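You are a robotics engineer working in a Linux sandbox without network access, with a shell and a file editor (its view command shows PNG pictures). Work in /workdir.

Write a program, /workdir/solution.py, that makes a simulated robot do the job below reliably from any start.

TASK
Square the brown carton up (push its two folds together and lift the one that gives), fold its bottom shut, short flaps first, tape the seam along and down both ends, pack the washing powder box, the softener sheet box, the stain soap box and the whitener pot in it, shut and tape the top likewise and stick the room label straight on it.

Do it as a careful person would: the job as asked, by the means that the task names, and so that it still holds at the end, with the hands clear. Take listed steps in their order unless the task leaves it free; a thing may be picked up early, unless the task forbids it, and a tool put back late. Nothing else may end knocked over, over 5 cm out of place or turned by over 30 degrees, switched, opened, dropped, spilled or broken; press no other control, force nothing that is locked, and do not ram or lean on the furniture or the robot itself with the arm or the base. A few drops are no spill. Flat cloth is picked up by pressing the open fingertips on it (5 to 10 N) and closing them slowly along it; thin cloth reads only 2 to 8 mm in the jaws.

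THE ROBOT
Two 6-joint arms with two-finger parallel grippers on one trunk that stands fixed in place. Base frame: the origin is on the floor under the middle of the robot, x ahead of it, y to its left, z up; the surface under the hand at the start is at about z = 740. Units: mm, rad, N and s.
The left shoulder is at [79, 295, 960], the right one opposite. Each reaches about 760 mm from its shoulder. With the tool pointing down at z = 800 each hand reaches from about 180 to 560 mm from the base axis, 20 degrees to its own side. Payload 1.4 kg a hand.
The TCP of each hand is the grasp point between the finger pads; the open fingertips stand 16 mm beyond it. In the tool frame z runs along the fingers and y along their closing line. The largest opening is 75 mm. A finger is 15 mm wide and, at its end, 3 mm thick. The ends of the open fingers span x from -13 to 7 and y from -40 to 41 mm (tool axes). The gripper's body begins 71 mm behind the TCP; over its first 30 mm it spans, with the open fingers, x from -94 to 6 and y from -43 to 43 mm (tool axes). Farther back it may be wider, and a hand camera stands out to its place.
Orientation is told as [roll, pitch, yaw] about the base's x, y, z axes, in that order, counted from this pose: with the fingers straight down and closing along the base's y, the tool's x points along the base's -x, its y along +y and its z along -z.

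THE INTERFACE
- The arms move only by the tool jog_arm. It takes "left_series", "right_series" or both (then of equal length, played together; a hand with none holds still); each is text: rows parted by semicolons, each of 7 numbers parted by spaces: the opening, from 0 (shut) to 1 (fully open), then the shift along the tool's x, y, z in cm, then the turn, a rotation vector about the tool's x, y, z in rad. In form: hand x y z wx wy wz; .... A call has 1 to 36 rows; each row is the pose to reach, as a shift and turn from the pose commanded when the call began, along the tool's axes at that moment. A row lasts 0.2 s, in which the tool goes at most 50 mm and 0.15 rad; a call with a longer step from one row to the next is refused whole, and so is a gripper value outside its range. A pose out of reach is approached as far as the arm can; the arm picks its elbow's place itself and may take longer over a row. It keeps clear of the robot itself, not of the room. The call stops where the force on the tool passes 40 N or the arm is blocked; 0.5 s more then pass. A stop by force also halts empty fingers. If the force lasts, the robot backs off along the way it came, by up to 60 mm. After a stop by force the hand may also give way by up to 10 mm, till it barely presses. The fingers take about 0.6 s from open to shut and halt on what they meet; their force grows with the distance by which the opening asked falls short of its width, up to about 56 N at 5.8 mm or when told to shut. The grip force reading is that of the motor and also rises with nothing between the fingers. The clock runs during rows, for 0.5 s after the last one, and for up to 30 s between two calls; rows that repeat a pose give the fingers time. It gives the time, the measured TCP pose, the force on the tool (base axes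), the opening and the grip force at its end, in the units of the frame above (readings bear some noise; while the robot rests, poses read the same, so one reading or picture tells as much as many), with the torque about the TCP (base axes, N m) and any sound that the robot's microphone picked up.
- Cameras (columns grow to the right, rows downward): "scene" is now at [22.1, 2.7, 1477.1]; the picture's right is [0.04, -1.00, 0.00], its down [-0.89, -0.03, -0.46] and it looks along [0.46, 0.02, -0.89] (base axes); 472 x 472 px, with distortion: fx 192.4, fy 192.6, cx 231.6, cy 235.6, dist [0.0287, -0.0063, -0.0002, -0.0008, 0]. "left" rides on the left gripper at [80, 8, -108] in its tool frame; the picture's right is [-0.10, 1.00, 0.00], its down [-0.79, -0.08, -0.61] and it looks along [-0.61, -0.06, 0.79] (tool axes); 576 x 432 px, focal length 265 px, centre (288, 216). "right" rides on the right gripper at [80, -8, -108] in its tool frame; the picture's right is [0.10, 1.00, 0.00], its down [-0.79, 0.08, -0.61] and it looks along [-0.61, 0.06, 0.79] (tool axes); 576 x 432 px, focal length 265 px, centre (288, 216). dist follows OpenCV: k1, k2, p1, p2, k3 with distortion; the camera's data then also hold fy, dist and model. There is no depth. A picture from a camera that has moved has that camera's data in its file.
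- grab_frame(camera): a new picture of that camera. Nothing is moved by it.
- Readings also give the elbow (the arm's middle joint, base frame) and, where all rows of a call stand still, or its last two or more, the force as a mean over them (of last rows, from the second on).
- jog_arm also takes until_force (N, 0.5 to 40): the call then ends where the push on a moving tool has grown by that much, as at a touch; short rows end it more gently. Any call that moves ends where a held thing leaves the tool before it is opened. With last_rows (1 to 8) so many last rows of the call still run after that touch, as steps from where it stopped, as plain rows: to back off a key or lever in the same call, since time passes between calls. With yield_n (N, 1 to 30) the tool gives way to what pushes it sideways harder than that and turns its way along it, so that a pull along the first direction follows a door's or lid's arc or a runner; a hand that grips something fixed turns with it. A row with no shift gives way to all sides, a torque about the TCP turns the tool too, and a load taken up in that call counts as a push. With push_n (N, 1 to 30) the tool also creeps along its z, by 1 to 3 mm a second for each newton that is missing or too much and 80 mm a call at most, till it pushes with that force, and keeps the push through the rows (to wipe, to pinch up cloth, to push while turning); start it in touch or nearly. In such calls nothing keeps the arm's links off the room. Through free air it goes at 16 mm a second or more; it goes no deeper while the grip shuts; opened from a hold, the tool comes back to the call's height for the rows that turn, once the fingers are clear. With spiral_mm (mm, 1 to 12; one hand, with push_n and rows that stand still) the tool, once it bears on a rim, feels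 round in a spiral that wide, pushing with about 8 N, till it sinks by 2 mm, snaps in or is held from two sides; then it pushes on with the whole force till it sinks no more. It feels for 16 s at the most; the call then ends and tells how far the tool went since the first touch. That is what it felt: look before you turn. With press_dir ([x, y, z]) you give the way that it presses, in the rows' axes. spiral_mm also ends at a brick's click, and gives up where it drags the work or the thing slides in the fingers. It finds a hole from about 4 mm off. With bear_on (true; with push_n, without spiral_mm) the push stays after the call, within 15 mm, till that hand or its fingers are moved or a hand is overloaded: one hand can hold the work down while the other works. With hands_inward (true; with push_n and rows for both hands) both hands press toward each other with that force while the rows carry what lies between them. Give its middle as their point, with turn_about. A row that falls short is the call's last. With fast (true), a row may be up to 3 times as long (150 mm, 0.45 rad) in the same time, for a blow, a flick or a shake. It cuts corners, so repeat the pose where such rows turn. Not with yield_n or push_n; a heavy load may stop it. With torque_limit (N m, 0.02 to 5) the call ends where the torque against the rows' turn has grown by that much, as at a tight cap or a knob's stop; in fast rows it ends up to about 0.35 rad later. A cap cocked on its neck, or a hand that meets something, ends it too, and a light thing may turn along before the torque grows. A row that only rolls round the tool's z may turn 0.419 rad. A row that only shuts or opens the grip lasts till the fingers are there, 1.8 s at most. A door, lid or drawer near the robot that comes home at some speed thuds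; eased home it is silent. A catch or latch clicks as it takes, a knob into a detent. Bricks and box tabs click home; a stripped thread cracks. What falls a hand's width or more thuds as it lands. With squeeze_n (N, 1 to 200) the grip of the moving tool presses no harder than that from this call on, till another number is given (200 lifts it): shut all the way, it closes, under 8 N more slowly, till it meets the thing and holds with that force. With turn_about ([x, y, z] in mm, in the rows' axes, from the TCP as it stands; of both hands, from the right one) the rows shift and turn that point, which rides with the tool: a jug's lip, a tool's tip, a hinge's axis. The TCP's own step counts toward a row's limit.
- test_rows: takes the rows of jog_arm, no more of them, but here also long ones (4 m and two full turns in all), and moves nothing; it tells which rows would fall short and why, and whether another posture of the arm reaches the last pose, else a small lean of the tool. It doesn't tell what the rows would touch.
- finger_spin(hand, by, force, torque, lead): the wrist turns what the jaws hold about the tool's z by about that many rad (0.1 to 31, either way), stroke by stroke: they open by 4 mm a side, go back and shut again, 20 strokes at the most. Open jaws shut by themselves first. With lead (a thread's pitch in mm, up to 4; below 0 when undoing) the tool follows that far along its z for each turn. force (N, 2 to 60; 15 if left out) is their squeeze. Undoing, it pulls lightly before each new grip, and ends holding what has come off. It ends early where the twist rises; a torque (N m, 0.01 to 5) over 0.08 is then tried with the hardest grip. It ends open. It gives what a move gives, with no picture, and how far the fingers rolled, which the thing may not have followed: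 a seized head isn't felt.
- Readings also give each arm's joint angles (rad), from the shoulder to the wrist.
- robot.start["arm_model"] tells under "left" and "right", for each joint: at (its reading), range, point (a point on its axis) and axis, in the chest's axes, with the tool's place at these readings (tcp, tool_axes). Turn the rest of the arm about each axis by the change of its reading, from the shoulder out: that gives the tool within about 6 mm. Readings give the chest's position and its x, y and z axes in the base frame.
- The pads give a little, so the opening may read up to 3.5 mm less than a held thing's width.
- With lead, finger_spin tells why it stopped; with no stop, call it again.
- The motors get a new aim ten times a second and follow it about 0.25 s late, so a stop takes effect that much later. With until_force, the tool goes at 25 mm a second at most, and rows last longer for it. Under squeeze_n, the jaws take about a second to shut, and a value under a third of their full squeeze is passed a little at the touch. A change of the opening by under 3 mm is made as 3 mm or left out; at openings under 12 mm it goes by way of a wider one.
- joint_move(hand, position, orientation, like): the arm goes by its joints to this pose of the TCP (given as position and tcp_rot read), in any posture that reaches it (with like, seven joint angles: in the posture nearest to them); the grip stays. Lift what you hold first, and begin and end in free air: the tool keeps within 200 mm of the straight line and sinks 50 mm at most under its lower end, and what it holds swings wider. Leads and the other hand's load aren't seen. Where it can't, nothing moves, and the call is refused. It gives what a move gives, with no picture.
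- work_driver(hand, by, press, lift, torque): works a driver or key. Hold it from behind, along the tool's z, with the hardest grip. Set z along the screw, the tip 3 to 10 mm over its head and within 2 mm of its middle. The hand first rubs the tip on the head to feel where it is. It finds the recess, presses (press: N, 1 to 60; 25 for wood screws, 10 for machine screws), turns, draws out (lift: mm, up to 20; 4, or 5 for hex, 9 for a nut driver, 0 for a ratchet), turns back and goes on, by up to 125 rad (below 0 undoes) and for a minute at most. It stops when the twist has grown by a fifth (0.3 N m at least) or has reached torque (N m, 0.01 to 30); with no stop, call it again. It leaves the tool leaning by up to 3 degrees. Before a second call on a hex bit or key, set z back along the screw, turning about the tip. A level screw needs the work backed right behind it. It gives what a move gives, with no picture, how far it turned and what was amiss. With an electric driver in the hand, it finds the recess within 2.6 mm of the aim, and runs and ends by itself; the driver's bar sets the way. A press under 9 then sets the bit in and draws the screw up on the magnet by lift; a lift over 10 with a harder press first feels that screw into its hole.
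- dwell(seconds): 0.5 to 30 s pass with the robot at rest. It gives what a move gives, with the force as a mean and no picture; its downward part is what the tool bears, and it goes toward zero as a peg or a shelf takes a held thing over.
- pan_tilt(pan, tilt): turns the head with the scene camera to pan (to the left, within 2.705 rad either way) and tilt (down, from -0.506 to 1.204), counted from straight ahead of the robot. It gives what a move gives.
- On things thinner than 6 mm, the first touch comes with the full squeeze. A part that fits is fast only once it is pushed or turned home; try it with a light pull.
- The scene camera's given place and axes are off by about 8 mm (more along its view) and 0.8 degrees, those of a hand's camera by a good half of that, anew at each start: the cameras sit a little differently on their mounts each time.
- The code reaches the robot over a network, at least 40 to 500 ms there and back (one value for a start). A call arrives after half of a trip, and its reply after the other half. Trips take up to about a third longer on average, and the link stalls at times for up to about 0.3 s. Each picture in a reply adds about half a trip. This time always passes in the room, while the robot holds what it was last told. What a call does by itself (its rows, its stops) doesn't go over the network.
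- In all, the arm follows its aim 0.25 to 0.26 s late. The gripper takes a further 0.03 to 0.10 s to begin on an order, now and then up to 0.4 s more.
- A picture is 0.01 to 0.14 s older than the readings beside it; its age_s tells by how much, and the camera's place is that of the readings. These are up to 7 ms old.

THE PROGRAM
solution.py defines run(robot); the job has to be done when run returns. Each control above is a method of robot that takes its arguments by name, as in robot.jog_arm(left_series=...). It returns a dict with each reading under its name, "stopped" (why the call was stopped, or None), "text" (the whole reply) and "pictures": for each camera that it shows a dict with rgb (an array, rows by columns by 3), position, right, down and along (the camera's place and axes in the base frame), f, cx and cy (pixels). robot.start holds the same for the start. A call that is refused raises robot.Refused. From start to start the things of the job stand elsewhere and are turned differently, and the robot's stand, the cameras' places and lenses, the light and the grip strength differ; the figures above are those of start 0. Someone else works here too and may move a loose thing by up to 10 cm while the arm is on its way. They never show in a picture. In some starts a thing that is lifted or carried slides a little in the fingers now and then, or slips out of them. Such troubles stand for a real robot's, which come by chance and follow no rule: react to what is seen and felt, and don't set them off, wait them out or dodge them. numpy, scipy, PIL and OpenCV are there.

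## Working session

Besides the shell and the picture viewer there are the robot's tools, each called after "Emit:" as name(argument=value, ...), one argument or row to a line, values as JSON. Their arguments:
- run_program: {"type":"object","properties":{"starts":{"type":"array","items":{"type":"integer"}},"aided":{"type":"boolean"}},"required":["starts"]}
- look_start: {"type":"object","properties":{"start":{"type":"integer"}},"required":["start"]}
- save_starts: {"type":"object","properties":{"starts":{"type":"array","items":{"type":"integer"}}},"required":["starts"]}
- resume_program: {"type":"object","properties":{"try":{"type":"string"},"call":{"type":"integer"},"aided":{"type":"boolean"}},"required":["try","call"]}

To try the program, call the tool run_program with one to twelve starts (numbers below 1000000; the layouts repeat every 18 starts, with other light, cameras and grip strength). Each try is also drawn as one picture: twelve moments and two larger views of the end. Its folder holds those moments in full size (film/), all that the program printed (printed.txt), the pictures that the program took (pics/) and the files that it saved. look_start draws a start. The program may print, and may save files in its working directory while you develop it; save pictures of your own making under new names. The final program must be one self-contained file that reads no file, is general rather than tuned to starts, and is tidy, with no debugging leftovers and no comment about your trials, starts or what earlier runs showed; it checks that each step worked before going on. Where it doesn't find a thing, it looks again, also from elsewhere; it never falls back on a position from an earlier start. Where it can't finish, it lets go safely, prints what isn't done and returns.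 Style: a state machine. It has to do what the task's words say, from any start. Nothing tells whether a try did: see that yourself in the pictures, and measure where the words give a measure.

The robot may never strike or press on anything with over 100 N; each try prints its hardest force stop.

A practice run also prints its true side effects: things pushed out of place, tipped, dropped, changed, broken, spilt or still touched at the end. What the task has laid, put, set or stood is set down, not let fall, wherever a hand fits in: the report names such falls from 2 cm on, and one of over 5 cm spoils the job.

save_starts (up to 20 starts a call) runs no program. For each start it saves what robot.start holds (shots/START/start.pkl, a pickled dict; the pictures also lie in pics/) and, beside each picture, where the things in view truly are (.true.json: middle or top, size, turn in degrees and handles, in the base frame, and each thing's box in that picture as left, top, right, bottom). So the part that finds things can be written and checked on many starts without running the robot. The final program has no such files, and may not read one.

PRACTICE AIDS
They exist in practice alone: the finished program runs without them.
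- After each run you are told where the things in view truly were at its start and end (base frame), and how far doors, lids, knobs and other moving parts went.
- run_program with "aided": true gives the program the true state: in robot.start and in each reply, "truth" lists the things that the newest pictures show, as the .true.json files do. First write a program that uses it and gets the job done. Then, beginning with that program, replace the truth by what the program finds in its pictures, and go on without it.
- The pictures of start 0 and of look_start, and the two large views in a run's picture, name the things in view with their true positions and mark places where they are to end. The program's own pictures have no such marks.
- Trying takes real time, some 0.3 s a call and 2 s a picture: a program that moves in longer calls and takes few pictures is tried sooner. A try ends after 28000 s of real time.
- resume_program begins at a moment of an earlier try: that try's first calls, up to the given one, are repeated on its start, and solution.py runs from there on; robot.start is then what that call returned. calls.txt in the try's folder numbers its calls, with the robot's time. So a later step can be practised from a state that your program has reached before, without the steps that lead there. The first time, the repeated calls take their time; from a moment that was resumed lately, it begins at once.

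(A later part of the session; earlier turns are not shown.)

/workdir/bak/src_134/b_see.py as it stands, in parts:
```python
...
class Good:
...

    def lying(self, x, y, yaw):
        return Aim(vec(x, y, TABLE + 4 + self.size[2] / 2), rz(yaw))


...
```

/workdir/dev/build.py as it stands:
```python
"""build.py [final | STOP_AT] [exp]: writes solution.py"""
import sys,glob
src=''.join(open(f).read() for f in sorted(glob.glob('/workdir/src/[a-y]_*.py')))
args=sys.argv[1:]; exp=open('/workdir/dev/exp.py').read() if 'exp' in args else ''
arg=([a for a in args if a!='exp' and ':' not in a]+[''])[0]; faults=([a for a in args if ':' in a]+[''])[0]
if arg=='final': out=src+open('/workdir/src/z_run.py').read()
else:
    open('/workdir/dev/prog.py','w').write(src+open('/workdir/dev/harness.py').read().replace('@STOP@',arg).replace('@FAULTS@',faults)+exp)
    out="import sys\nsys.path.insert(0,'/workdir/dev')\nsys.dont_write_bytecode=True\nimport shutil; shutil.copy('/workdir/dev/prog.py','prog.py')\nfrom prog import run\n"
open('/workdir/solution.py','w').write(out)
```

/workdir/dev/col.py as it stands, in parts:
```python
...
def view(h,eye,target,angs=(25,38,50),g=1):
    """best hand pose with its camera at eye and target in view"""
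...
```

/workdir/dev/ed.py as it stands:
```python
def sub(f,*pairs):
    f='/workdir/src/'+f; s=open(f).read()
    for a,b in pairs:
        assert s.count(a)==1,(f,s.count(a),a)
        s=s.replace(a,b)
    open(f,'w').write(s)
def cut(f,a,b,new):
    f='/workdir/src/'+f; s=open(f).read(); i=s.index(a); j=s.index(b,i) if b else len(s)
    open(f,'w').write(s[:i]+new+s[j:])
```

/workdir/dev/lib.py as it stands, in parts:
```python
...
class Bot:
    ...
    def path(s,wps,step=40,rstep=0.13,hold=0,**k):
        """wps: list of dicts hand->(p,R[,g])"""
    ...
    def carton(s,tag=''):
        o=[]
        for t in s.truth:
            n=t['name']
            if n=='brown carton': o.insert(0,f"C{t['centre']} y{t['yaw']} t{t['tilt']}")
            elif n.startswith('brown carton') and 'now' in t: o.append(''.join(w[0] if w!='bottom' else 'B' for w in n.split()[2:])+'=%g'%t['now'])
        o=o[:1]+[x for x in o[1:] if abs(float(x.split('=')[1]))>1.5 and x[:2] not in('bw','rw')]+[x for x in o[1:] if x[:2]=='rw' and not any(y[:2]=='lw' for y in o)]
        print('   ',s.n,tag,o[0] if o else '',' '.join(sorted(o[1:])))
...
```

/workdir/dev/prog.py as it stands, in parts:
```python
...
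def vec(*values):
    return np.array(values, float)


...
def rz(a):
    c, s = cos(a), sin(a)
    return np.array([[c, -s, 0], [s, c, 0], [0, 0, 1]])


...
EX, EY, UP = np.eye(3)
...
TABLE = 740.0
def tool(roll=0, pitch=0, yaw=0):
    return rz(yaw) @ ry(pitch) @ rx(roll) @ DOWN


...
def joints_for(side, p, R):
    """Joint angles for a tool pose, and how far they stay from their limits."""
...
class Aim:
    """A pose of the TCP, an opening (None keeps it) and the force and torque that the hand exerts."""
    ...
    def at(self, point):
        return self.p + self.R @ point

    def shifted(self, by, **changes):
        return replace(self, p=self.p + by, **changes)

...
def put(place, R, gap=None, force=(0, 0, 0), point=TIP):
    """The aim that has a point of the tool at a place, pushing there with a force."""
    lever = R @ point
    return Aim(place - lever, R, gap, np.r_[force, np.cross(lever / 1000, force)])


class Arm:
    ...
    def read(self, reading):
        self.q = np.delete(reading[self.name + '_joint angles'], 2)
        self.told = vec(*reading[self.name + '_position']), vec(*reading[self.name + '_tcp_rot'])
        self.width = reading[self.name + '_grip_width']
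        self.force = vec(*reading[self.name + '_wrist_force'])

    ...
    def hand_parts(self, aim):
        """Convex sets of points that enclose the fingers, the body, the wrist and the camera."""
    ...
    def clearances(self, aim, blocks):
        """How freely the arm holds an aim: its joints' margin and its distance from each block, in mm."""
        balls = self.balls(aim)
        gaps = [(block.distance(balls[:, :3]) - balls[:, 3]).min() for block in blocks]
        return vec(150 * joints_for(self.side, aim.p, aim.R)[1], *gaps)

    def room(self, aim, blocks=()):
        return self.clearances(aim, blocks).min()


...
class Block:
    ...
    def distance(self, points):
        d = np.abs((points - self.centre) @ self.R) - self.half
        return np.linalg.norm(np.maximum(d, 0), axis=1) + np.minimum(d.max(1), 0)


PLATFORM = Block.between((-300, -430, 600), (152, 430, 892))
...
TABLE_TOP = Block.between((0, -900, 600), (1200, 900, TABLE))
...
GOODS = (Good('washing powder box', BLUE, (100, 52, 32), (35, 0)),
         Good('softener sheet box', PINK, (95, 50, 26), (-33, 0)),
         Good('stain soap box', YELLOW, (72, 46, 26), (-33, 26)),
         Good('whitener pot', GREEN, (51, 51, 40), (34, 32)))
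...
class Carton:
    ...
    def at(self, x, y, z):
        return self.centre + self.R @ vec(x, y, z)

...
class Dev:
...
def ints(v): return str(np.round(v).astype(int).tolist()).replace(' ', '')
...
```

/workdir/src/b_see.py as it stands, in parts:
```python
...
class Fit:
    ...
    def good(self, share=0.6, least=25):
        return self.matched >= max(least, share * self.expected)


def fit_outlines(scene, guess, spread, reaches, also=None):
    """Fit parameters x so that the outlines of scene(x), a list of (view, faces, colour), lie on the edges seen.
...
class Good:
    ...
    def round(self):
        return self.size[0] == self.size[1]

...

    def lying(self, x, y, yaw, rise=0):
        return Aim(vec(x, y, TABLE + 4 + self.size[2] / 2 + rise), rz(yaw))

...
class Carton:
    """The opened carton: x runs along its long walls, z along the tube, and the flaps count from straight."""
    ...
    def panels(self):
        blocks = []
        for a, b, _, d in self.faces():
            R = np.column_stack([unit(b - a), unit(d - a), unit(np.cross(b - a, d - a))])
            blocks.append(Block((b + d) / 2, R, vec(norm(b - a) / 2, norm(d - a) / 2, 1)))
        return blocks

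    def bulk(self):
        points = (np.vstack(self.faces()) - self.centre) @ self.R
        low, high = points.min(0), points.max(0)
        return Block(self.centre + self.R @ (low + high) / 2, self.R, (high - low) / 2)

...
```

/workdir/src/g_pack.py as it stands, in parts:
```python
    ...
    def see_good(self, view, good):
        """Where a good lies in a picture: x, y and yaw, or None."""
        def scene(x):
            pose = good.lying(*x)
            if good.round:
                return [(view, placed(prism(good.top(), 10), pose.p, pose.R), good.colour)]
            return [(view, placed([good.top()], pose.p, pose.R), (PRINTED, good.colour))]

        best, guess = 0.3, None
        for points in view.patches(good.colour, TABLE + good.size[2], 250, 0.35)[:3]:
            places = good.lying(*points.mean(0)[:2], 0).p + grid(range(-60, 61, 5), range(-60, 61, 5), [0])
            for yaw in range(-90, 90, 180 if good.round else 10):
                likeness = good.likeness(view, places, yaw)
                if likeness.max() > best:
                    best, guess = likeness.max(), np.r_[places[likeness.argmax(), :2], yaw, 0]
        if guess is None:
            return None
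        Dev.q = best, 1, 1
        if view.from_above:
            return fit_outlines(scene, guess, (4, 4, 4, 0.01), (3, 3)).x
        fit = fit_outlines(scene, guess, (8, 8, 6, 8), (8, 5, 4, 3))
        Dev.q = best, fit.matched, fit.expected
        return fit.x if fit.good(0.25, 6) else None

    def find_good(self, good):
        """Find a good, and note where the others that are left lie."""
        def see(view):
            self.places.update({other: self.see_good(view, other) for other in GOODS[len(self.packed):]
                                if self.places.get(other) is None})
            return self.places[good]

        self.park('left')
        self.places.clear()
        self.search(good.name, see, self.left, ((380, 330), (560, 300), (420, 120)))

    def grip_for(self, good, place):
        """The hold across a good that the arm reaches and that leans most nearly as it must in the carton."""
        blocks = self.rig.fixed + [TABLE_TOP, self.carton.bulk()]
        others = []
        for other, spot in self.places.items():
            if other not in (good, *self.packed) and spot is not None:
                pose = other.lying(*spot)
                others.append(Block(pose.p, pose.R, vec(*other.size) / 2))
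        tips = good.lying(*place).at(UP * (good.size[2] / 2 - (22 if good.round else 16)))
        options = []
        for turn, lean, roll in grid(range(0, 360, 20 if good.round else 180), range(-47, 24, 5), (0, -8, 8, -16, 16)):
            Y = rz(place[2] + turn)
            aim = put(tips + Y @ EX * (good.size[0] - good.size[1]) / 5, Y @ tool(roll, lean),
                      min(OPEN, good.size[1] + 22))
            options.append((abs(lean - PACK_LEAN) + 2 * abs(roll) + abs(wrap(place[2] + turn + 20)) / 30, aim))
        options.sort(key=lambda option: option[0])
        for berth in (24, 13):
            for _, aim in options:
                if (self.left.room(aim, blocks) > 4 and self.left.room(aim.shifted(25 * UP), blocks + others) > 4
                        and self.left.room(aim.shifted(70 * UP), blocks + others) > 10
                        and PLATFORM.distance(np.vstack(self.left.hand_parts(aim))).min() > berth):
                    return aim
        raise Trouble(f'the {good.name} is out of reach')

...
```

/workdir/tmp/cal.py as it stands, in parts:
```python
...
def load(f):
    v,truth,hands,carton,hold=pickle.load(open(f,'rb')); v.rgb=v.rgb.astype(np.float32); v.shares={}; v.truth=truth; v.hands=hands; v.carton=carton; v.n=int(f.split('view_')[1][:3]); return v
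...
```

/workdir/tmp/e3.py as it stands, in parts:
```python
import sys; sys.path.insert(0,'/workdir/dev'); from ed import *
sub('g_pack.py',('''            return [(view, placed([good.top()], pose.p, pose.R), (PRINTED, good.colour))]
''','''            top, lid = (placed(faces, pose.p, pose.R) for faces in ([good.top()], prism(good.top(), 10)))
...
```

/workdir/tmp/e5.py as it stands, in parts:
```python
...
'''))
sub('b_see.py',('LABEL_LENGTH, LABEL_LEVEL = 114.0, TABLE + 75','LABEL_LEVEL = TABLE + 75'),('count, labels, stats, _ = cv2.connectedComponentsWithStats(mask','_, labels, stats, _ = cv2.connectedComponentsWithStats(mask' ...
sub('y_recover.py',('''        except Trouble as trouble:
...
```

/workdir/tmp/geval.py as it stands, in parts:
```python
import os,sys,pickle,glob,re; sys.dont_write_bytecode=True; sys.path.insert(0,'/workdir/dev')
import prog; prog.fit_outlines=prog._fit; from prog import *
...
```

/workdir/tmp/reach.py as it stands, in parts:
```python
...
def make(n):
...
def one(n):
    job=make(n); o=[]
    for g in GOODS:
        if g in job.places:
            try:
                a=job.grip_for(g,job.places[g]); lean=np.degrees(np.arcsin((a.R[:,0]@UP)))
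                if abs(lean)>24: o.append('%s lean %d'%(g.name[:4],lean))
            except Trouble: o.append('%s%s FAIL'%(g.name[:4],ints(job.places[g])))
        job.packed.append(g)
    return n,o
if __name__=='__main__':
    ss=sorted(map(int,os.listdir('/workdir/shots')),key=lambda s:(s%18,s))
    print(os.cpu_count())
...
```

```bash
cd /workdir; cat runs/140_start64/marks.txt; echo; python - <<'E'
import pickle,numpy as np
np.set_printoptions(precision=1,suppress=True)
R=pickle.load(open('/workdir/tmp/geval.pkl','rb'))
for f,gi,ab,c,yaw,x,q in R:
    if '140_start64' in f: print(f[14:],gi,c,yaw,x,np.round(q,2))
E
grep -n "good \|seen" runs/140_start64/log.txt | sed -n 1,60p | cut -c1-220 | tail -32
```

```text
get_ready@0 survey@5 calibrate@8 survey@34 place_flat@37 calibrate@54 survey@86 slide_gun_aside@89 survey@103 place_flat@106 open_carton@114 take_tube@138 stand_up@143 square_up@145 fold_short_flaps@155 fold_long_flaps@203 take_gun@217 tape_far_end@229 tape_seam@250 tape_near_end@278 lay_gun_down@295 after_taping@301 tip_over@301 check_turn@322 turn_upright@323 bend_near_flap_out@330 pick_good@348 stow_good@359 check_good@368 pick_good@371 stow_good@379 check_good@388 pick_good@391 stow_good@409 check_good@419 pick_good@422 stow_good@430 check_good@439 hold_far_flap@442 fold_short_top_flaps@452 fold_right_top_flap@497 back_off@511 hold_long_flap@515 fold_short_top_flaps@524 fold_right_top_flap@568 back_off@581 hold_long_flap@585 fold_short_top_flaps@594 fold_right_top_flap@639 back_off@652 hold_long_flap@656 fold_short_top_flaps@665 fold_right_top_flap@709 back_off@721 hold_long_flap@725 fold_short_top_flaps@734 fold_right_top_flap@781 back_off@795 hold_long_flap@799 fold_short_top_flaps@808 fold_right_top_flap@853 back_off@866 hold_long_flap@870 fold_short_top_flaps@879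 fold_right_top_flap@924 back_off@937 give_up@941
140_start64/view_351_scene.pkl 0 [458. 327. 760.] -125.0 [455.  337.5  57.9   0. ] [0.9 1.  1. ]
140_start64/view_351_scene.pkl 1 [528. 278. 757.] -125.0 [526.4 290.7  58.6   0. ] [0.9 1.  1. ]
140_start64/view_351_scene.pkl 2 [627. 260. 757.] -35.0 [625.4 274.8 -30.3   0. ] [0.8 1.  1. ]
140_start64/view_351_scene.pkl 3 [577. 190. 764.] -125.0 [577.8 204.5 -89.3   0. ] [0.9 1.  1. ]
140_start64/view_353_left.pkl 0 [458. 327. 760.] -125.0 [445.3 344.5  55.8  -6.1] [ 0.7 55.  60. ]
140_start64/view_353_left.pkl 2 [627. 260. 757.] -35.0 [613.7 279.7 -35.   -5.5] [ 0.9 30.  38. ]
140_start64/view_373_left.pkl 1 [528. 278. 757.] -125.0 [515.9 296.3  55.7  -4. ] [ 0.9 53.  59. ]
140_start64/view_373_left.pkl 3 [577. 190. 764.] -125.0 [569.8 210.1 -86.8  -8.8] [ 0.9 56.  70. ]
140_start64/view_394_scene.pkl 2 [627. 260. 757.] -35.0 [625.4 274.8 -30.4   0. ] [0.8 1.  1. ]
140_start64/view_394_scene.pkl 3 [577. 190. 764.] -125.0 [577.9 204.5 -89.5   0. ] [0.9 1.  1. ]
140_start64/view_396_left.pkl 2 [627. 260. 757.] -35.0 [604.9 283.7 -35.5  -0.9] [0.8 8.  9. ]
140_start64/view_396_left.pkl 3 [577. 190. 764.] -125.0 [563.8 209.8 -90.   -3. ] [ 0.6 56.  68. ]
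140_start64/view_398_left.pkl 2 [627. 260. 757.] -35.0 [615.7 281.8 -34.5  -4. ] [ 0.8 18.  19. ]
140_start64/view_398_left.pkl 3 [577. 190. 764.] -125.0 [568.7 210.5 -90.7  -1.2] [ 0.9 42.  68. ]
140_start64/view_400_left.pkl 2 [627. 260. 757.] -35.0 [614.8 277.9 -34.8  -1.2] [ 0.9 19.  21. ]
140_start64/view_402_left.pkl 2 [627. 260. 757.] -35.0 [619.8 281.7 -34.1  -6.1] [ 0.8 39.  43. ]
140_start64/view_424_left.pkl 3 [577. 190. 764.] -125.0 [572.5 209.4 -89.5  -5.2] [ 0.7 40.  66. ]
474:   good stai None ([627.0, 260.0, 757.0], -125.0)
477:   good stai None ([627.0, 260.0, 757.0], -125.0)
481:   good stai [613.  277.6 -35.8] ([627.0, 260.0, 757.0], -125.0)
485:   good stai [604.4 291.1 -34. ] ([627.0, 260.0, 757.0], -125.0)
493:== 409 stow_good clock 901
504:== 419 check_good clock 922
509:   seen [413.  -10.1 792. ] yaw -17.3 corner 90.0 [-68,0,0,0] wash[412,15,763]y161t0 soft[395,-51,760]y163t0 stai[406,-58,786]y-110t0 whit[577,190,764]y-125t0
510:== 422 pick_good clock 925
514:   good whit [569.6 210.4   1.5] ([577.0, 190.0, 764.0], -125.0)
521:== 430 stow_good clock 944
531:== 439 check_good clock 964
536:   seen [412.1  -9.1 792. ] yaw -17.5 corner 90.0 [-66,0,0,0] wash[412,15,763]y161t0 soft[395,-51,760]y163t0 stai[406,-57,786]y-110t0 whit[411,16,799]y-125t0
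540:   seen [410.2 -11.2 792. ] yaw -17.6 corner 90.0 [-66,0,0,0] wash[412,15,763]y161t0 soft[395,-51,760]y163t0 stai[406,-57,786]y-110t0 whit[411,16,799]y-125t0
550:   seen [411.9  -2.3 792. ] yaw -19.7 corner 90.0 [-67,0,0,0] wash[411,19,764]y159t0 soft[393,-46,761]y160t0 stai[403,-53,787]y-112t0 whit[411,20,800]y-127t0
597:   seen [406.8 -12.6 792. ] yaw -22.4 corner 90.0 [58,90,0,0] wash[411,11,763]y156t0 soft[390,-53,760]y158t0 stai[401,-61,786]y-115t0 whit[410,12,799]y-130t0
620:   seen [419.6  40.2 792. ] yaw -22.3 corner 90.0 [30,30,0,0] wash[424,64,763]y156t0 soft[404,-1,760]y158t0 stai[414,-8,786]y-115t0 whit[424,64,799]y-130t0
622:   seen [419.7  40.3 792. ] yaw -22.4 corner 90.0 [30,30,0,0] wash[424,64,763]y156t0 soft[404,-1,760]y158t0 stai[414,-8,786]y-115t0 whit[424,64,799]y-130t0
632:   seen [411.3 -22.4 792. ] yaw -20.9 corner 90.0 [30,30,0,0] wash[417,13,767]y164t2 soft[407,-54,761]y167t2 stai[418,-61,787]y-106t2 whit[416,12,803]y-122t2
678:   seen [411.    6.9 792. ] yaw -25.2 corner 90.0 [58,90,0,0] wash[418,30,763]y152t0 soft[395,-36,760]y156t0 stai[405,-44,786]y-116t0 whit[418,30,799]y-134t0
700:   seen [430.6  58.3 792. ] yaw -24.1 corner 90.0 [30,30,0,0] wash[438,81,763]y153t0 soft[416,15,760]y157t0 stai[426,7,786]y-115t0 whit[437,81,799]y-133t0
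702:   seen [430.7  58.2 792. ] yaw -24.1 corner 90.0 [30,30,0,0] wash[438,81,763]y153t0 soft[416,15,760]y157t0 stai[426,7,786]y-115t0 whit[437,81,799]y-133t0
712:   seen [421.3 -17.4 792. ] yaw -13.7 corner 90.0 [30,30,0,0] wash[420,8,767]y162t2 soft[409,-60,761]y168t2 stai[421,-68,787]y-106t2 whit[420,5,803]y-123t2
759:   seen [417.3 -21.4 792. ] yaw -11.8 corner 90.0 [58,90,0,0] wash[417,4,763]y166t0 soft[411,-66,760]y171t0 stai[423,-72,786]y-103t0 whit[418,2,799]y-119t0
781:   seen [423.4  35.9 792. ] yaw -13.3 corner 90.0 [30,30,0,0] wash[423,57,763]y164t0 soft[415,-12,760]y169t0 stai[427,-19,786]y-104t0 whit[423,54,799]y-122t0
783:   seen [423.1  35.8 792. ] yaw -13.4 corner 90.0 [30,30,0,0] wash[423,57,763]y164t0 soft[415,-12,760]y169t0 stai[427,-19,786]y-104t0 whit[423,54,799]y-122t0
793:   seen [419.8 -18.8 792. ] yaw -14.2 corner 90.0 [30,30,0,0] wash[422,5,768]y162t3 soft[411,-65,762]y167t3 stai[423,-74,788]y-107t3 whit[422,-1,804]y-125t3
839:   seen [418.3 -19.7 792. ] yaw -10.7 corner 90.0 [58,90,0,0] wash[420,0,763]y165t0 soft[414,-70,760]y170t0 stai[427,-77,786]y-103t0 whit[421,-5,799]y-122t0
860:   seen [425.4  39.2 792. ] yaw -12.3 corner 90.0 [30,30,0,0] wash[428,58,763]y163t0 soft[421,-14,760]y170t0 stai[434,-21,786]y-104t0 whit[429,52,799]y-124t0
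862:   seen [425.5  39.3 792. ] yaw -12.3 corner 90.0 [30,30,0,0] wash[428,58,763]y163t0 soft[421,-14,760]y170t0 stai[434,-21,786]y-104t0 whit[429,52,799]y-124t0
872:   seen [413.3 -25.4 792. ] yaw -21.7 corner 90.0 [30,30,0,0] wash[423,6,771]y161t4 soft[413,-65,762]y167t4 stai[425,-74,788]y-107t4 whit[423,-2,806]y-126t4
921:   seen [421.8 -13.1 792. ] yaw -19.9 corner 90.0 [58,90,0,0] wash[432,2,763]y153t0 soft[412,-69,760]y161t0 stai[424,-77,786]y-112t0 whit[432,-4,799]y-134t0
944:   seen [432.6  37.5 792. ] yaw -19.9 corner 90.0 [30,30,0,0] wash[443,53,763]y153t0 soft[423,-18,760]y161t0 stai[434,-26,786]y-112t0 whit[443,46,799]y-134t0
```

```bash
cd /workdir; cat > tmp/e.py <<'E'
import sys; sys.path.insert(0,'/workdir/dev')
from ed import *
sub('b_see.py',("def lying(self, x, y, yaw, rise=0):\n        return Aim(vec(x, y, TABLE + 4 + self.size[2] / 2 + rise), rz(yaw))","def lying(self, x, y, yaw):\n        return Aim(vec(x, y, TABLE + 4 + self.size[2] / 2), rz(yaw))"))
sub('g_pack.py',("likeness.argmax(), :2], yaw, 0]","likeness.argmax(), :2], yaw]"))
cut('g_pack.py',"        Dev.q = best, 1, 1\n","    def find_good","""        fit = fit_outlines(scene, guess, (6, 6, 5), (3, 3) if view.from_above else (8, 5, 4, 3))
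        Dev.q = best, fit.matched, fit.expected
        return fit.x if view.from_above or fit.good(0.25, 6) else None

""")
s=open('/workdir/tmp/geval.py').read().replace("q[5][3]","0")
open('/workdir/tmp/geval.py','w').write(s)
E
python tmp/e.py; python dev/build.py; python tmp/geval.py; cat runs/140_start57/marks.txt; echo; grep -n "good \|seen" runs/140_start57/log.txt | cut -c1-220 | sed -n 8,30p; ls runs/140_start57/view_3* runs/140_start57/view_4*
```

```text
washi scene 23 none 0 wrong 0 yaw err p50 1.4 p90 2.8 max 4.7
     like [0.69, 0.76, 0.86] match [0.75, 0.75, 0.93] z [0. 0. 0. 0. 0. 0. 0.]
washi hand 30 none 0 wrong 0 yaw err p50 0.5 p90 1.2 max 1.9
     like [0.47, 0.58, 0.75] match [0.48, 0.5, 0.66] z [0. 0. 0. 0. 0. 0. 0.]
softe scene 26 none 0 wrong 0 yaw err p50 1.1 p90 3.9 max 4.5
     like [0.73, 0.78, 0.93] match [0.69, 0.72, 0.89] z [0. 0. 0. 0. 0. 0. 0.]
softe hand 41 none 0 wrong 0 yaw err p50 0.4 p90 1.2 max 2.5
     like [0.58, 0.62, 0.92] match [0.52, 0.6, 0.84] z [0. 0. 0. 0. 0. 0. 0.]
stain scene 44 none 0 wrong 0 yaw err p50 1.3 p90 4.7 max 5.7
     like [0.62, 0.69, 0.84] match [0.5, 0.63, 0.87] z [0. 0. 0. 0. 0. 0. 0.]
stain hand 74 none 0 wrong 0 yaw err p50 0.5 p90 1.2 max 2.3
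     like [0.42, 0.58, 0.82] match [0.47, 0.6, 0.84] z [0. 0. 0. 0. 0. 0. 0.]
white scene 48 none 0 wrong 0 yaw err p50 0.0 p90 0.0 max 0.0
     like [0.85, 0.86, 0.94] match [0.76, 0.82, 0.89] z [0. 0. 0. 0. 0. 0. 0.]
white hand 83 none 0 wrong 0 yaw err p50 0.0 p90 0.0 max 0.0
     like [0.34, 0.53, 0.79] match [0.29, 0.36, 0.59] z [0. 0. 0. 0. 0. 0. 0.]
get_ready@0 survey@5 calibrate@8 survey@34 place_flat@37 calibrate@45 survey@76 slide_gun_aside@79 survey@92 place_flat@95 open_carton@103 take_tube@127 stand_up@132 square_up@134 fold_short_flaps@144 fold_long_flaps@192 take_gun@206 tape_far_end@218 tape_seam@240 tape_near_end@268 lay_gun_down@285 after_taping@291 tip_over@291 check_turn@312 turn_upright@313 bend_near_flap_out@320 pick_good@337 stow_good@349 check_good@358 pick_good@361 stow_good@370 check_good@379 pick_good@382 back_off@382 check_good@385 pick_good@388 back_off@391 check_good@394 pick_good@397 back_off@400 check_good@404 pick_good@407 back_off@410 check_good@414 pick_good@417 back_off@420 check_good@424 pick_good@427 back_off@430 check_good@434 pick_good@437 back_off@440 give_up@444
346:   seen [393.2 -33.7 863. ] yaw -2.4 corner 87.8 [90,90,90,90] 
368:   seen [423.5 -36.8 853.3] yaw -2.9 corner 90.0 [0,0,0,0] 
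377:   seen [410.9 -13.6 792. ] yaw -17.2 corner 90.0 [0,0,0,0] 
396:   seen [408.6  -6.3 792. ] yaw -17.7 corner 90.0 [-54,0,0,0] 
397:== 337 pick_good clock 659
400:   good wash [403.7 237.7 -75.6] ([410.0, 239.0, 760.0], 102.0)
402:   good soft [324.8 219.4 -78. ] ([327.0, 221.0, 757.0], 102.0)
404:   good stai [245.6 159.7  11.2] ([247.0, 159.0, 757.0], 102.0)
406:   good whit [226.4 244.9  -0.3] ([229.0, 243.0, 764.0], 102.0)
410:   good wash [404.2 242.3 -77.6] ([410.0, 239.0, 760.0], 102.0)
418:== 349 stow_good clock 686
428:== 358 check_good clock 703
433:   seen [409.   -3.1 792. ] yaw -17.5 corner 90.0 [-54,0,0,0] 
434:== 361 pick_good clock 705
438:   good soft [321.  223.  -77.5] ([327.0, 221.0, 757.0], 102.0)
446:== 370 stow_good clock 722
456:== 379 check_good clock 741
461:   seen [408.4  -3.3 792. ] yaw -17.5 corner 90.0 [-54,0,0,0] wash[410,33,763]y162t0 soft[391,-35,759]y163t3 stai[247,159,757]y102t0 whit[229,243,764]y102t0
462:== 382 pick_good clock 743
466:== 385 check_good clock 752
471:   seen [409.4  -3.8 792. ] yaw -18.0 corner 90.0 [-53,0,0,0] wash[410,33,763]y162t0 soft[391,-35,759]y163t3 stai[247,159,757]y102t0 whit[229,243,764]y102t0
472:== 388 pick_good clock 756
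475:   good stai [245.3 159.4  11.9] ([247.0, 159.0, 757.0], 102.0)
runs/140_start57/view_313_scene.pkl
runs/140_start57/view_320_scene.pkl
runs/140_start57/view_336_left.pkl
runs/140_start57/view_337_scene.pkl
runs/140_start57/view_340_scene.pkl
runs/140_start57/view_342_left.pkl
runs/140_start57/view_360_left.pkl
runs/140_start57/view_361_scene.pkl
runs/140_start57/view_363_left.pkl
runs/140_start57/view_381_left.pkl
runs/140_start57/view_382_scene.pkl
runs/140_start57/view_387_left.pkl
runs/140_start57/view_388_scene.pkl
runs/140_start57/view_391_scene.pkl
runs/140_start57/view_396_left.pkl
runs/140_start57/view_397_scene.pkl
runs/140_start57/view_400_scene.pkl
runs/140_start57/view_406_left.pkl
runs/140_start57/view_407_scene.pkl
runs/140_start57/view_410_scene.pkl
runs/140_start57/view_416_left.pkl
runs/140_start57/view_417_scene.pkl
runs/140_start57/view_420_scene.pkl
runs/140_start57/view_426_left.pkl
runs/140_start57/view_427_scene.pkl
runs/140_start57/view_430_scene.pkl
runs/140_start57/view_436_left.pkl
runs/140_start57/view_437_scene.pkl
runs/140_start57/view_440_scene.pkl
```

```bash
cd /workdir; cat > tmp/e.py <<'E'
import sys; sys.path.insert(0,'/workdir/dev')
from ed import *
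sub('g_pack.py',("likeness.argmax(), :2], yaw]","likeness.argmax(), :2], yaw, 0]"),("pose = good.lying(*x)\n            if good.round","pose = good.lying(*x[:3]).shifted(x[3] * UP)\n            if good.round"),
("""        fit = fit_outlines(scene, guess, (6, 6, 5), (3, 3) if view.from_above else (8, 5, 4, 3))
        Dev.q = best, fit.matched, fit.expected
        return fit.x if view.from_above or fit.good(0.25, 6) else None
""","""        if view.from_above:
            return fit_outlines(scene, guess, (5, 5, 5, 0.01), (3, 3)).x[:3]
        fit = fit_outlines(scene, guess, (6, 6, 5, 5), (8, 5, 4, 3))
        return fit.x[:3] if fit.good(0.3, 10) else None
"""))
s=open('/workdir/tmp/geval.py').read().replace("if 1:","if 0:")
open('/workdir/tmp/geval.py','w').write(s)
E
python tmp/e.py; python dev/build.py; python tmp/geval.py; python - <<'E'
import pickle,sys,cv2,numpy as np
sys.path.insert(0,'/workdir/dev'); import prog
v=pickle.load(open('/workdir/runs/140_start57/view_391_scene.pkl','rb'))[0]
cv2.imwrite('/workdir/tmp/o.png',cv2.resize(v.rgb[80:400,40:400,::-1],None,fx=3,fy=3,interpolation=cv2.INTER_CUBIC))
E
```

```text
washi scene 23 none 0 wrong 0 yaw err p50 1.5 p90 3.3 max 4.8
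washi hand 30 none 0 wrong 0 yaw err p50 0.6 p90 1.2 max 1.8
softe scene 26 none 0 wrong 0 yaw err p50 1.1 p90 3.9 max 4.5
softe hand 41 none 0 wrong 0 yaw err p50 0.5 p90 1.2 max 2.5
stain scene 44 none 0 wrong 0 yaw err p50 1.0 p90 4.7 max 5.7
stain hand 74 none 1 wrong 0 yaw err p50 0.5 p90 1.2 max 2.5
white scene 48 none 0 wrong 0 yaw err p50 0.0 p90 0.0 max 0.0
white hand 83 none 0 wrong 0 yaw err p50 0.0 p90 0.0 max 0.0
```

View /workdir/tmp/o.png

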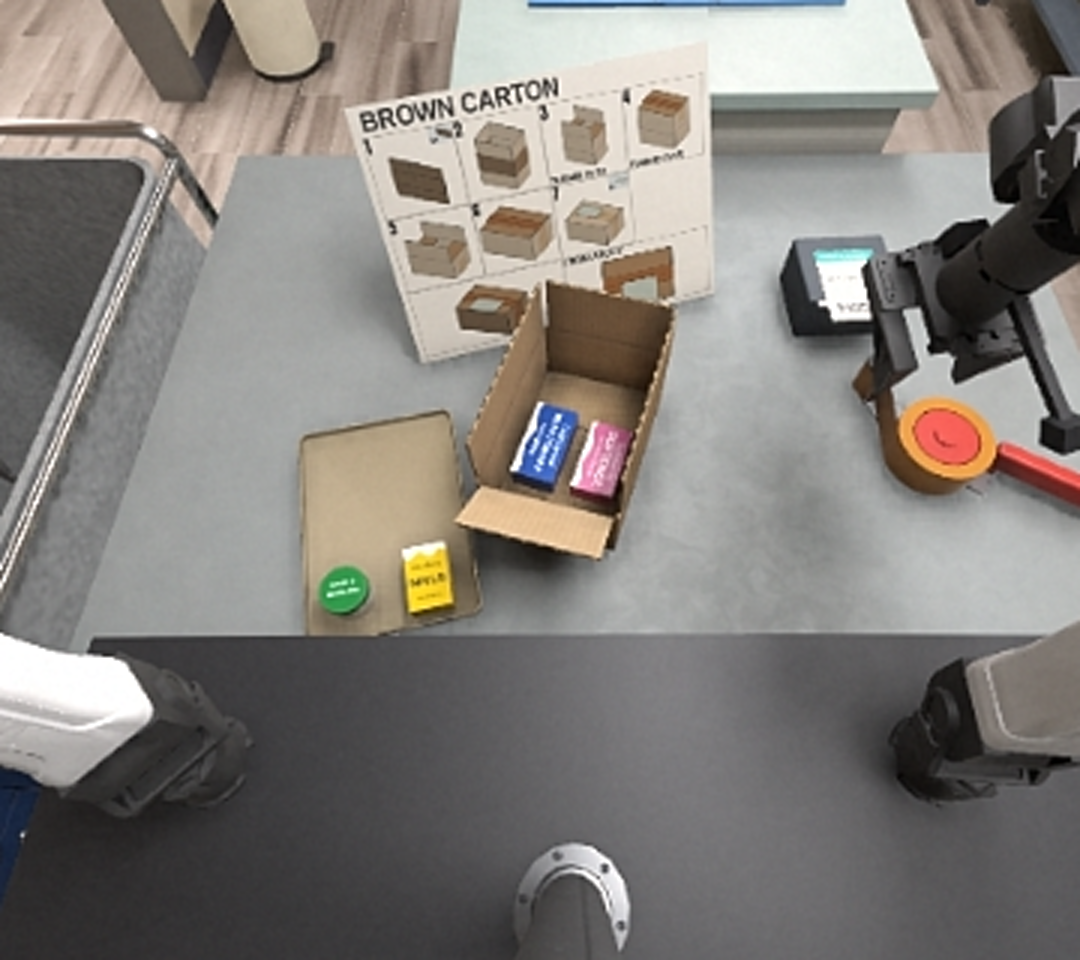

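```bash
cd /workdir; cat > tmp/r3.py <<'E'
import sys; sys.path.insert(0,'/workdir/tmp')
from reach import *
job=make(3); g=GOODS[2]; place=vec(246,160,11); job.carton=Carton(vec(409,-3.5,792),rz(-17.5),upper=(-54,0,0,0))
blocks=job.rig.fixed+[TABLE_TOP,job.carton.bulk()]+job.carton.panels()
tips=g.lying(*place).at(UP*(13-16))
for turn in (0,180):
  for lean in range(-47,45,10):
    for roll in (-16,0):
        Y=rz(place[2]+turn); aim=put(tips+Y@EX*5,Y@tool(roll,lean),68)
        c=job.left.clearances(aim,blocks); c2=job.left.clearances(aim.shifted(70*UP),blocks)
        print(turn,lean,roll,ints(c[:6]),int(c[6:].min()),ints(c2[:6]),int(c2[6:].min()),int(PLATFORM.distance(np.vstack(job.left.hand_parts(aim))).min()),np.round(joints_for(1,aim.p,aim.R)[0],2).tolist())
E
python tmp/r3.py
```

```text
0 -47 -16 [-9,-76,169,314,2,10] 29 [9,-62,151,327,72,10] 17 -75 [0.91, 0.28, 3.12, -0.96, 2.09, 0.78]
0 -47 0 [33,-77,136,308,9,3] 6 [49,-54,119,323,79,3] 7 -76 [1.06, 0.21, 2.83, -0.23, 2.34, 1.12]
0 -37 -16 [3,-72,169,314,2,8] 21 [25,-40,148,326,72,8] 11 -71 [0.74, 0.08, 3.03, -0.61, 1.88, 0.74]
0 -37 0 [41,-72,140,307,10,-8] 7 [60,-32,121,321,80,-5] 5 -71 [0.92, 0.14, 2.78, -0.1, 2.14, 1.01]
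0 -27 -16 [21,-64,166,311,2,6] 14 [42,-17,152,326,72,6] 10 -63 [0.6, 0.04, 2.92, -0.35, 1.69, 0.69]
0 -27 0 [54,-62,142,303,11,-10] 7 [74,-7,127,319,81,-3] 9 -61 [0.78, 0.13, 2.69, 0.04, 1.96, 0.92]
0 -17 -16 [40,-50,168,293,2,6] 21 [60,5,163,324,72,6] 8 -50 [0.49, 0.09, 2.79, -0.14, 1.53, 0.65]
0 -17 0 [71,-39,145,284,12,-7] 2 [89,15,140,317,82,-7] 6 -39 [0.67, 0.18, 2.58, 0.18, 1.79, 0.84]
0 -7 -16 [62,-27,178,271,3,6] 23 [79,24,177,308,73,6] 8 -27 [0.4, 0.19, 2.64, 0.06, 1.41, 0.59]
0 -7 0 [90,-15,157,262,13,-10] 8 [107,35,157,301,83,-9] 3 -15 [0.57, 0.27, 2.45, 0.32, 1.65, 0.76]
0 3 -16 [85,-7,196,249,3,6] 26 [99,41,196,287,73,6] 13 -7 [0.33, 0.31, 2.49, 0.24, 1.3, 0.54]
0 3 0 [111,4,178,241,13,-3] 12 [114,52,178,279,83,-3] 1 4 [0.49, 0.39, 2.31, 0.48, 1.54, 0.68]
0 13 -16 [109,14,218,228,1,6] 26 [120,59,218,265,71,6] 6 13 [0.28, 0.45, 2.33, 0.43, 1.22, 0.49]
0 13 0 [133,28,202,222,11,-11] 7 [94,72,202,257,81,-8] 3 28 [0.42, 0.52, 2.16, 0.64, 1.44, 0.6]
0 23 -16 [133,42,242,211,0,6] 27 [99,78,236,244,70,6] 9 41 [0.23, 0.61, 2.17, 0.62, 1.15, 0.43]
0 23 0 [109,56,229,206,9,-9] 12 [74,86,227,238,79,-9] 7 55 [0.37, 0.67, 2.0, 0.81, 1.36, 0.53]
0 33 -16 [108,69,251,192,-2,7] 32 [75,81,244,226,68,7] 14 68 [0.2, 0.77, 2.0, 0.81, 1.1, 0.37]
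0 33 0 [83,81,239,188,7,-4] 11 [52,86,234,222,77,-4] 5 80 [0.34, 0.83, 1.84, 0.98, 1.29, 0.45]
0 43 -16 [79,80,259,177,-2,6] 35 [51,80,252,207,68,6] 18 80 [0.18, 0.93, 1.83, 1.01, 1.05, 0.31]
0 43 0 [55,87,246,174,5,-1] 13 [29,87,241,203,75,-1] 5 86 [0.31, 1.0, 1.66, 1.17, 1.24, 0.38]
180 -47 -16 [-89,80,215,161,2,-27] -9 [-89,80,214,186,72,-23] 0 79 [0.54, 0.83, 1.79, 1.35, 1.3, -2.65]
180 -47 0 [-97,73,228,161,9,-9] 10 [-97,73,225,189,79,-9] 7 73 [0.41, 0.72, 1.96, 1.19, 1.15, -2.71]
180 -37 -16 [-69,68,208,171,2,-22] -14 [-69,78,208,205,72,-22] 0 68 [0.6, 0.69, 1.94, 1.17, 1.35, -2.52]
180 -37 0 [-80,59,221,174,10,-10] 8 [-80,70,220,211,80,-8] 9 58 [0.46, 0.56, 2.13, 0.99, 1.2, -2.59]
180 -27 -16 [-49,46,200,189,2,-25] 3 [-49,64,200,229,72,-25] 0 46 [0.67, 0.57, 2.08, 1.01, 1.42, -2.39]
180 -27 0 [-62,37,214,196,11,-6] 6 [-62,58,214,237,81,-6] 10 37 [0.53, 0.42, 2.28, 0.81, 1.26, -2.47]
180 -17 -16 [-28,25,188,213,2,-25] 0 [-28,44,187,255,72,-25] 0 24 [0.76, 0.47, 2.21, 0.86, 1.5, -2.25]
180 -17 0 [-43,18,196,222,12,-11] 11 [-43,42,194,265,82,-11] 10 17 [0.63, 0.3, 2.42, 0.63, 1.36, -2.35]
180 -7 -16 [-7,6,176,240,3,-15] 12 [-7,24,171,283,73,-15] 0 5 [0.86, 0.41, 2.31, 0.73, 1.61, -2.11]
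180 -7 0 [-24,0,179,251,13,-7] 10 [-24,25,176,295,83,-6] 9 0 [0.74, 0.2, 2.55, 0.46, 1.47, -2.22]
180 3 -16 [15,-11,160,268,3,-5] 6 [15,6,156,311,73,-5] 3 -11 [0.97, 0.38, 2.4, 0.61, 1.73, -1.96]
180 3 0 [-4,-17,161,281,13,6] 19 [-4,10,159,323,83,6] 12 -17 [0.87, 0.16, 2.66, 0.3, 1.62, -2.08]
180 13 -16 [38,-30,136,295,1,-5] 7 [38,-8,136,328,71,5] 8 -30 [1.08, 0.39, 2.46, 0.51, 1.86, -1.81]
180 13 0 [16,-35,148,307,11,13] 30 [16,-4,142,332,81,13] 19 -34 [1.01, 0.17, 2.74, 0.15, 1.78, -1.95]
180 23 -16 [61,-45,107,316,0,-5] 8 [61,-23,107,327,70,11] 14 -45 [1.19, 0.45, 2.49, 0.43, 2.0, -1.65]
180 23 0 [37,-49,123,320,9,13] 28 [37,-25,123,333,79,13] 25 -48 [1.16, 0.25, 2.79, 0.01, 1.96, -1.81]
180 33 -16 [86,-56,83,315,-2,-7] 8 [86,-39,82,326,68,10] 22 -56 [1.3, 0.55, 2.48, 0.39, 2.15, -1.49]
180 33 0 [39,-59,100,321,7,14] 26 [47,-43,100,334,77,14] 33 -59 [1.29, 0.39, 2.8, -0.1, 2.14, -1.67]
180 43 -16 [92,-76,68,314,-2,9] 16 [91,-52,64,326,68,9] 31 -63 [1.38, 0.68, 2.44, 0.39, 2.28, -1.31]
180 43 0 [44,-73,87,321,5,15] 39 [46,-55,82,335,75,15] 40 -72 [1.41, 0.56, 2.76, -0.15, 2.32, -1.53]
```

```bash
cd /workdir; cat > tmp/e.py <<'E'
import sys; sys.path.insert(0,'/workdir/dev')
from ed import *
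sub('g_pack.py',("        blocks = self.rig.fixed + [TABLE_TOP, self.carton.bulk()]\n",
"        blocks = self.rig.fixed + [TABLE_TOP, replace(self.carton, upper=(0, 0, 0, 0)).bulk()]\n"),
("        others = []\n        for other, spot","        others = [replace(panel, half=panel.half + 6) for panel in self.carton.panels()]\n        for other, spot"),
("range(-47, 24, 5), (0, -8, 8, -16, 16)","range(-47, 29, 5), (0, -8, 8, -13, 13)"),
("""                if (self.left.room(aim, blocks) > 4 and self.left.room(aim.shifted(25 * UP), blocks + others) > 4
                        and self.left.room(aim.shifted(70 * UP), blocks + others) > 10
""","""                if (self.left.room(aim, blocks) > 4 and self.left.room(aim.shifted(25 * UP), blocks + others) > 4
                        and self.left.room(aim.shifted(70 * UP), blocks + others) > 4
"""))
s=open('/workdir/tmp/reach.py').read().replace("if abs(lean)>24: o.append('%s lean %d'%(g.name[:4],lean))","if abs(lean+11)>13: o.append('%s lean %d roll %d'%(g.name[:4],lean,np.degrees(np.arcsin(a.R[2,1]))))")
s=s.replace("key=lambda s:(s%18,s))","key=lambda s:(s%18,s)); ss=[s for s in ss if s<18]")
open('/workdir/tmp/reach.py','w').write(s)
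E
python tmp/e.py; python dev/build.py; python tmp/reach.py
```

```text
2
1 1 ['whit lean -26 roll 0']
2 2 ['stai lean 8 roll 0']
3 3 ['stai lean 23 roll -7', 'whit lean 8 roll 0']
5 5 ['stai lean -42 roll 0', 'whit lean -47 roll -5']
8 8 ['stai lean 3 roll 0']
10 10 ['stai lean -26 roll 0']
16 16 ['wash lean -26 roll 0']
```

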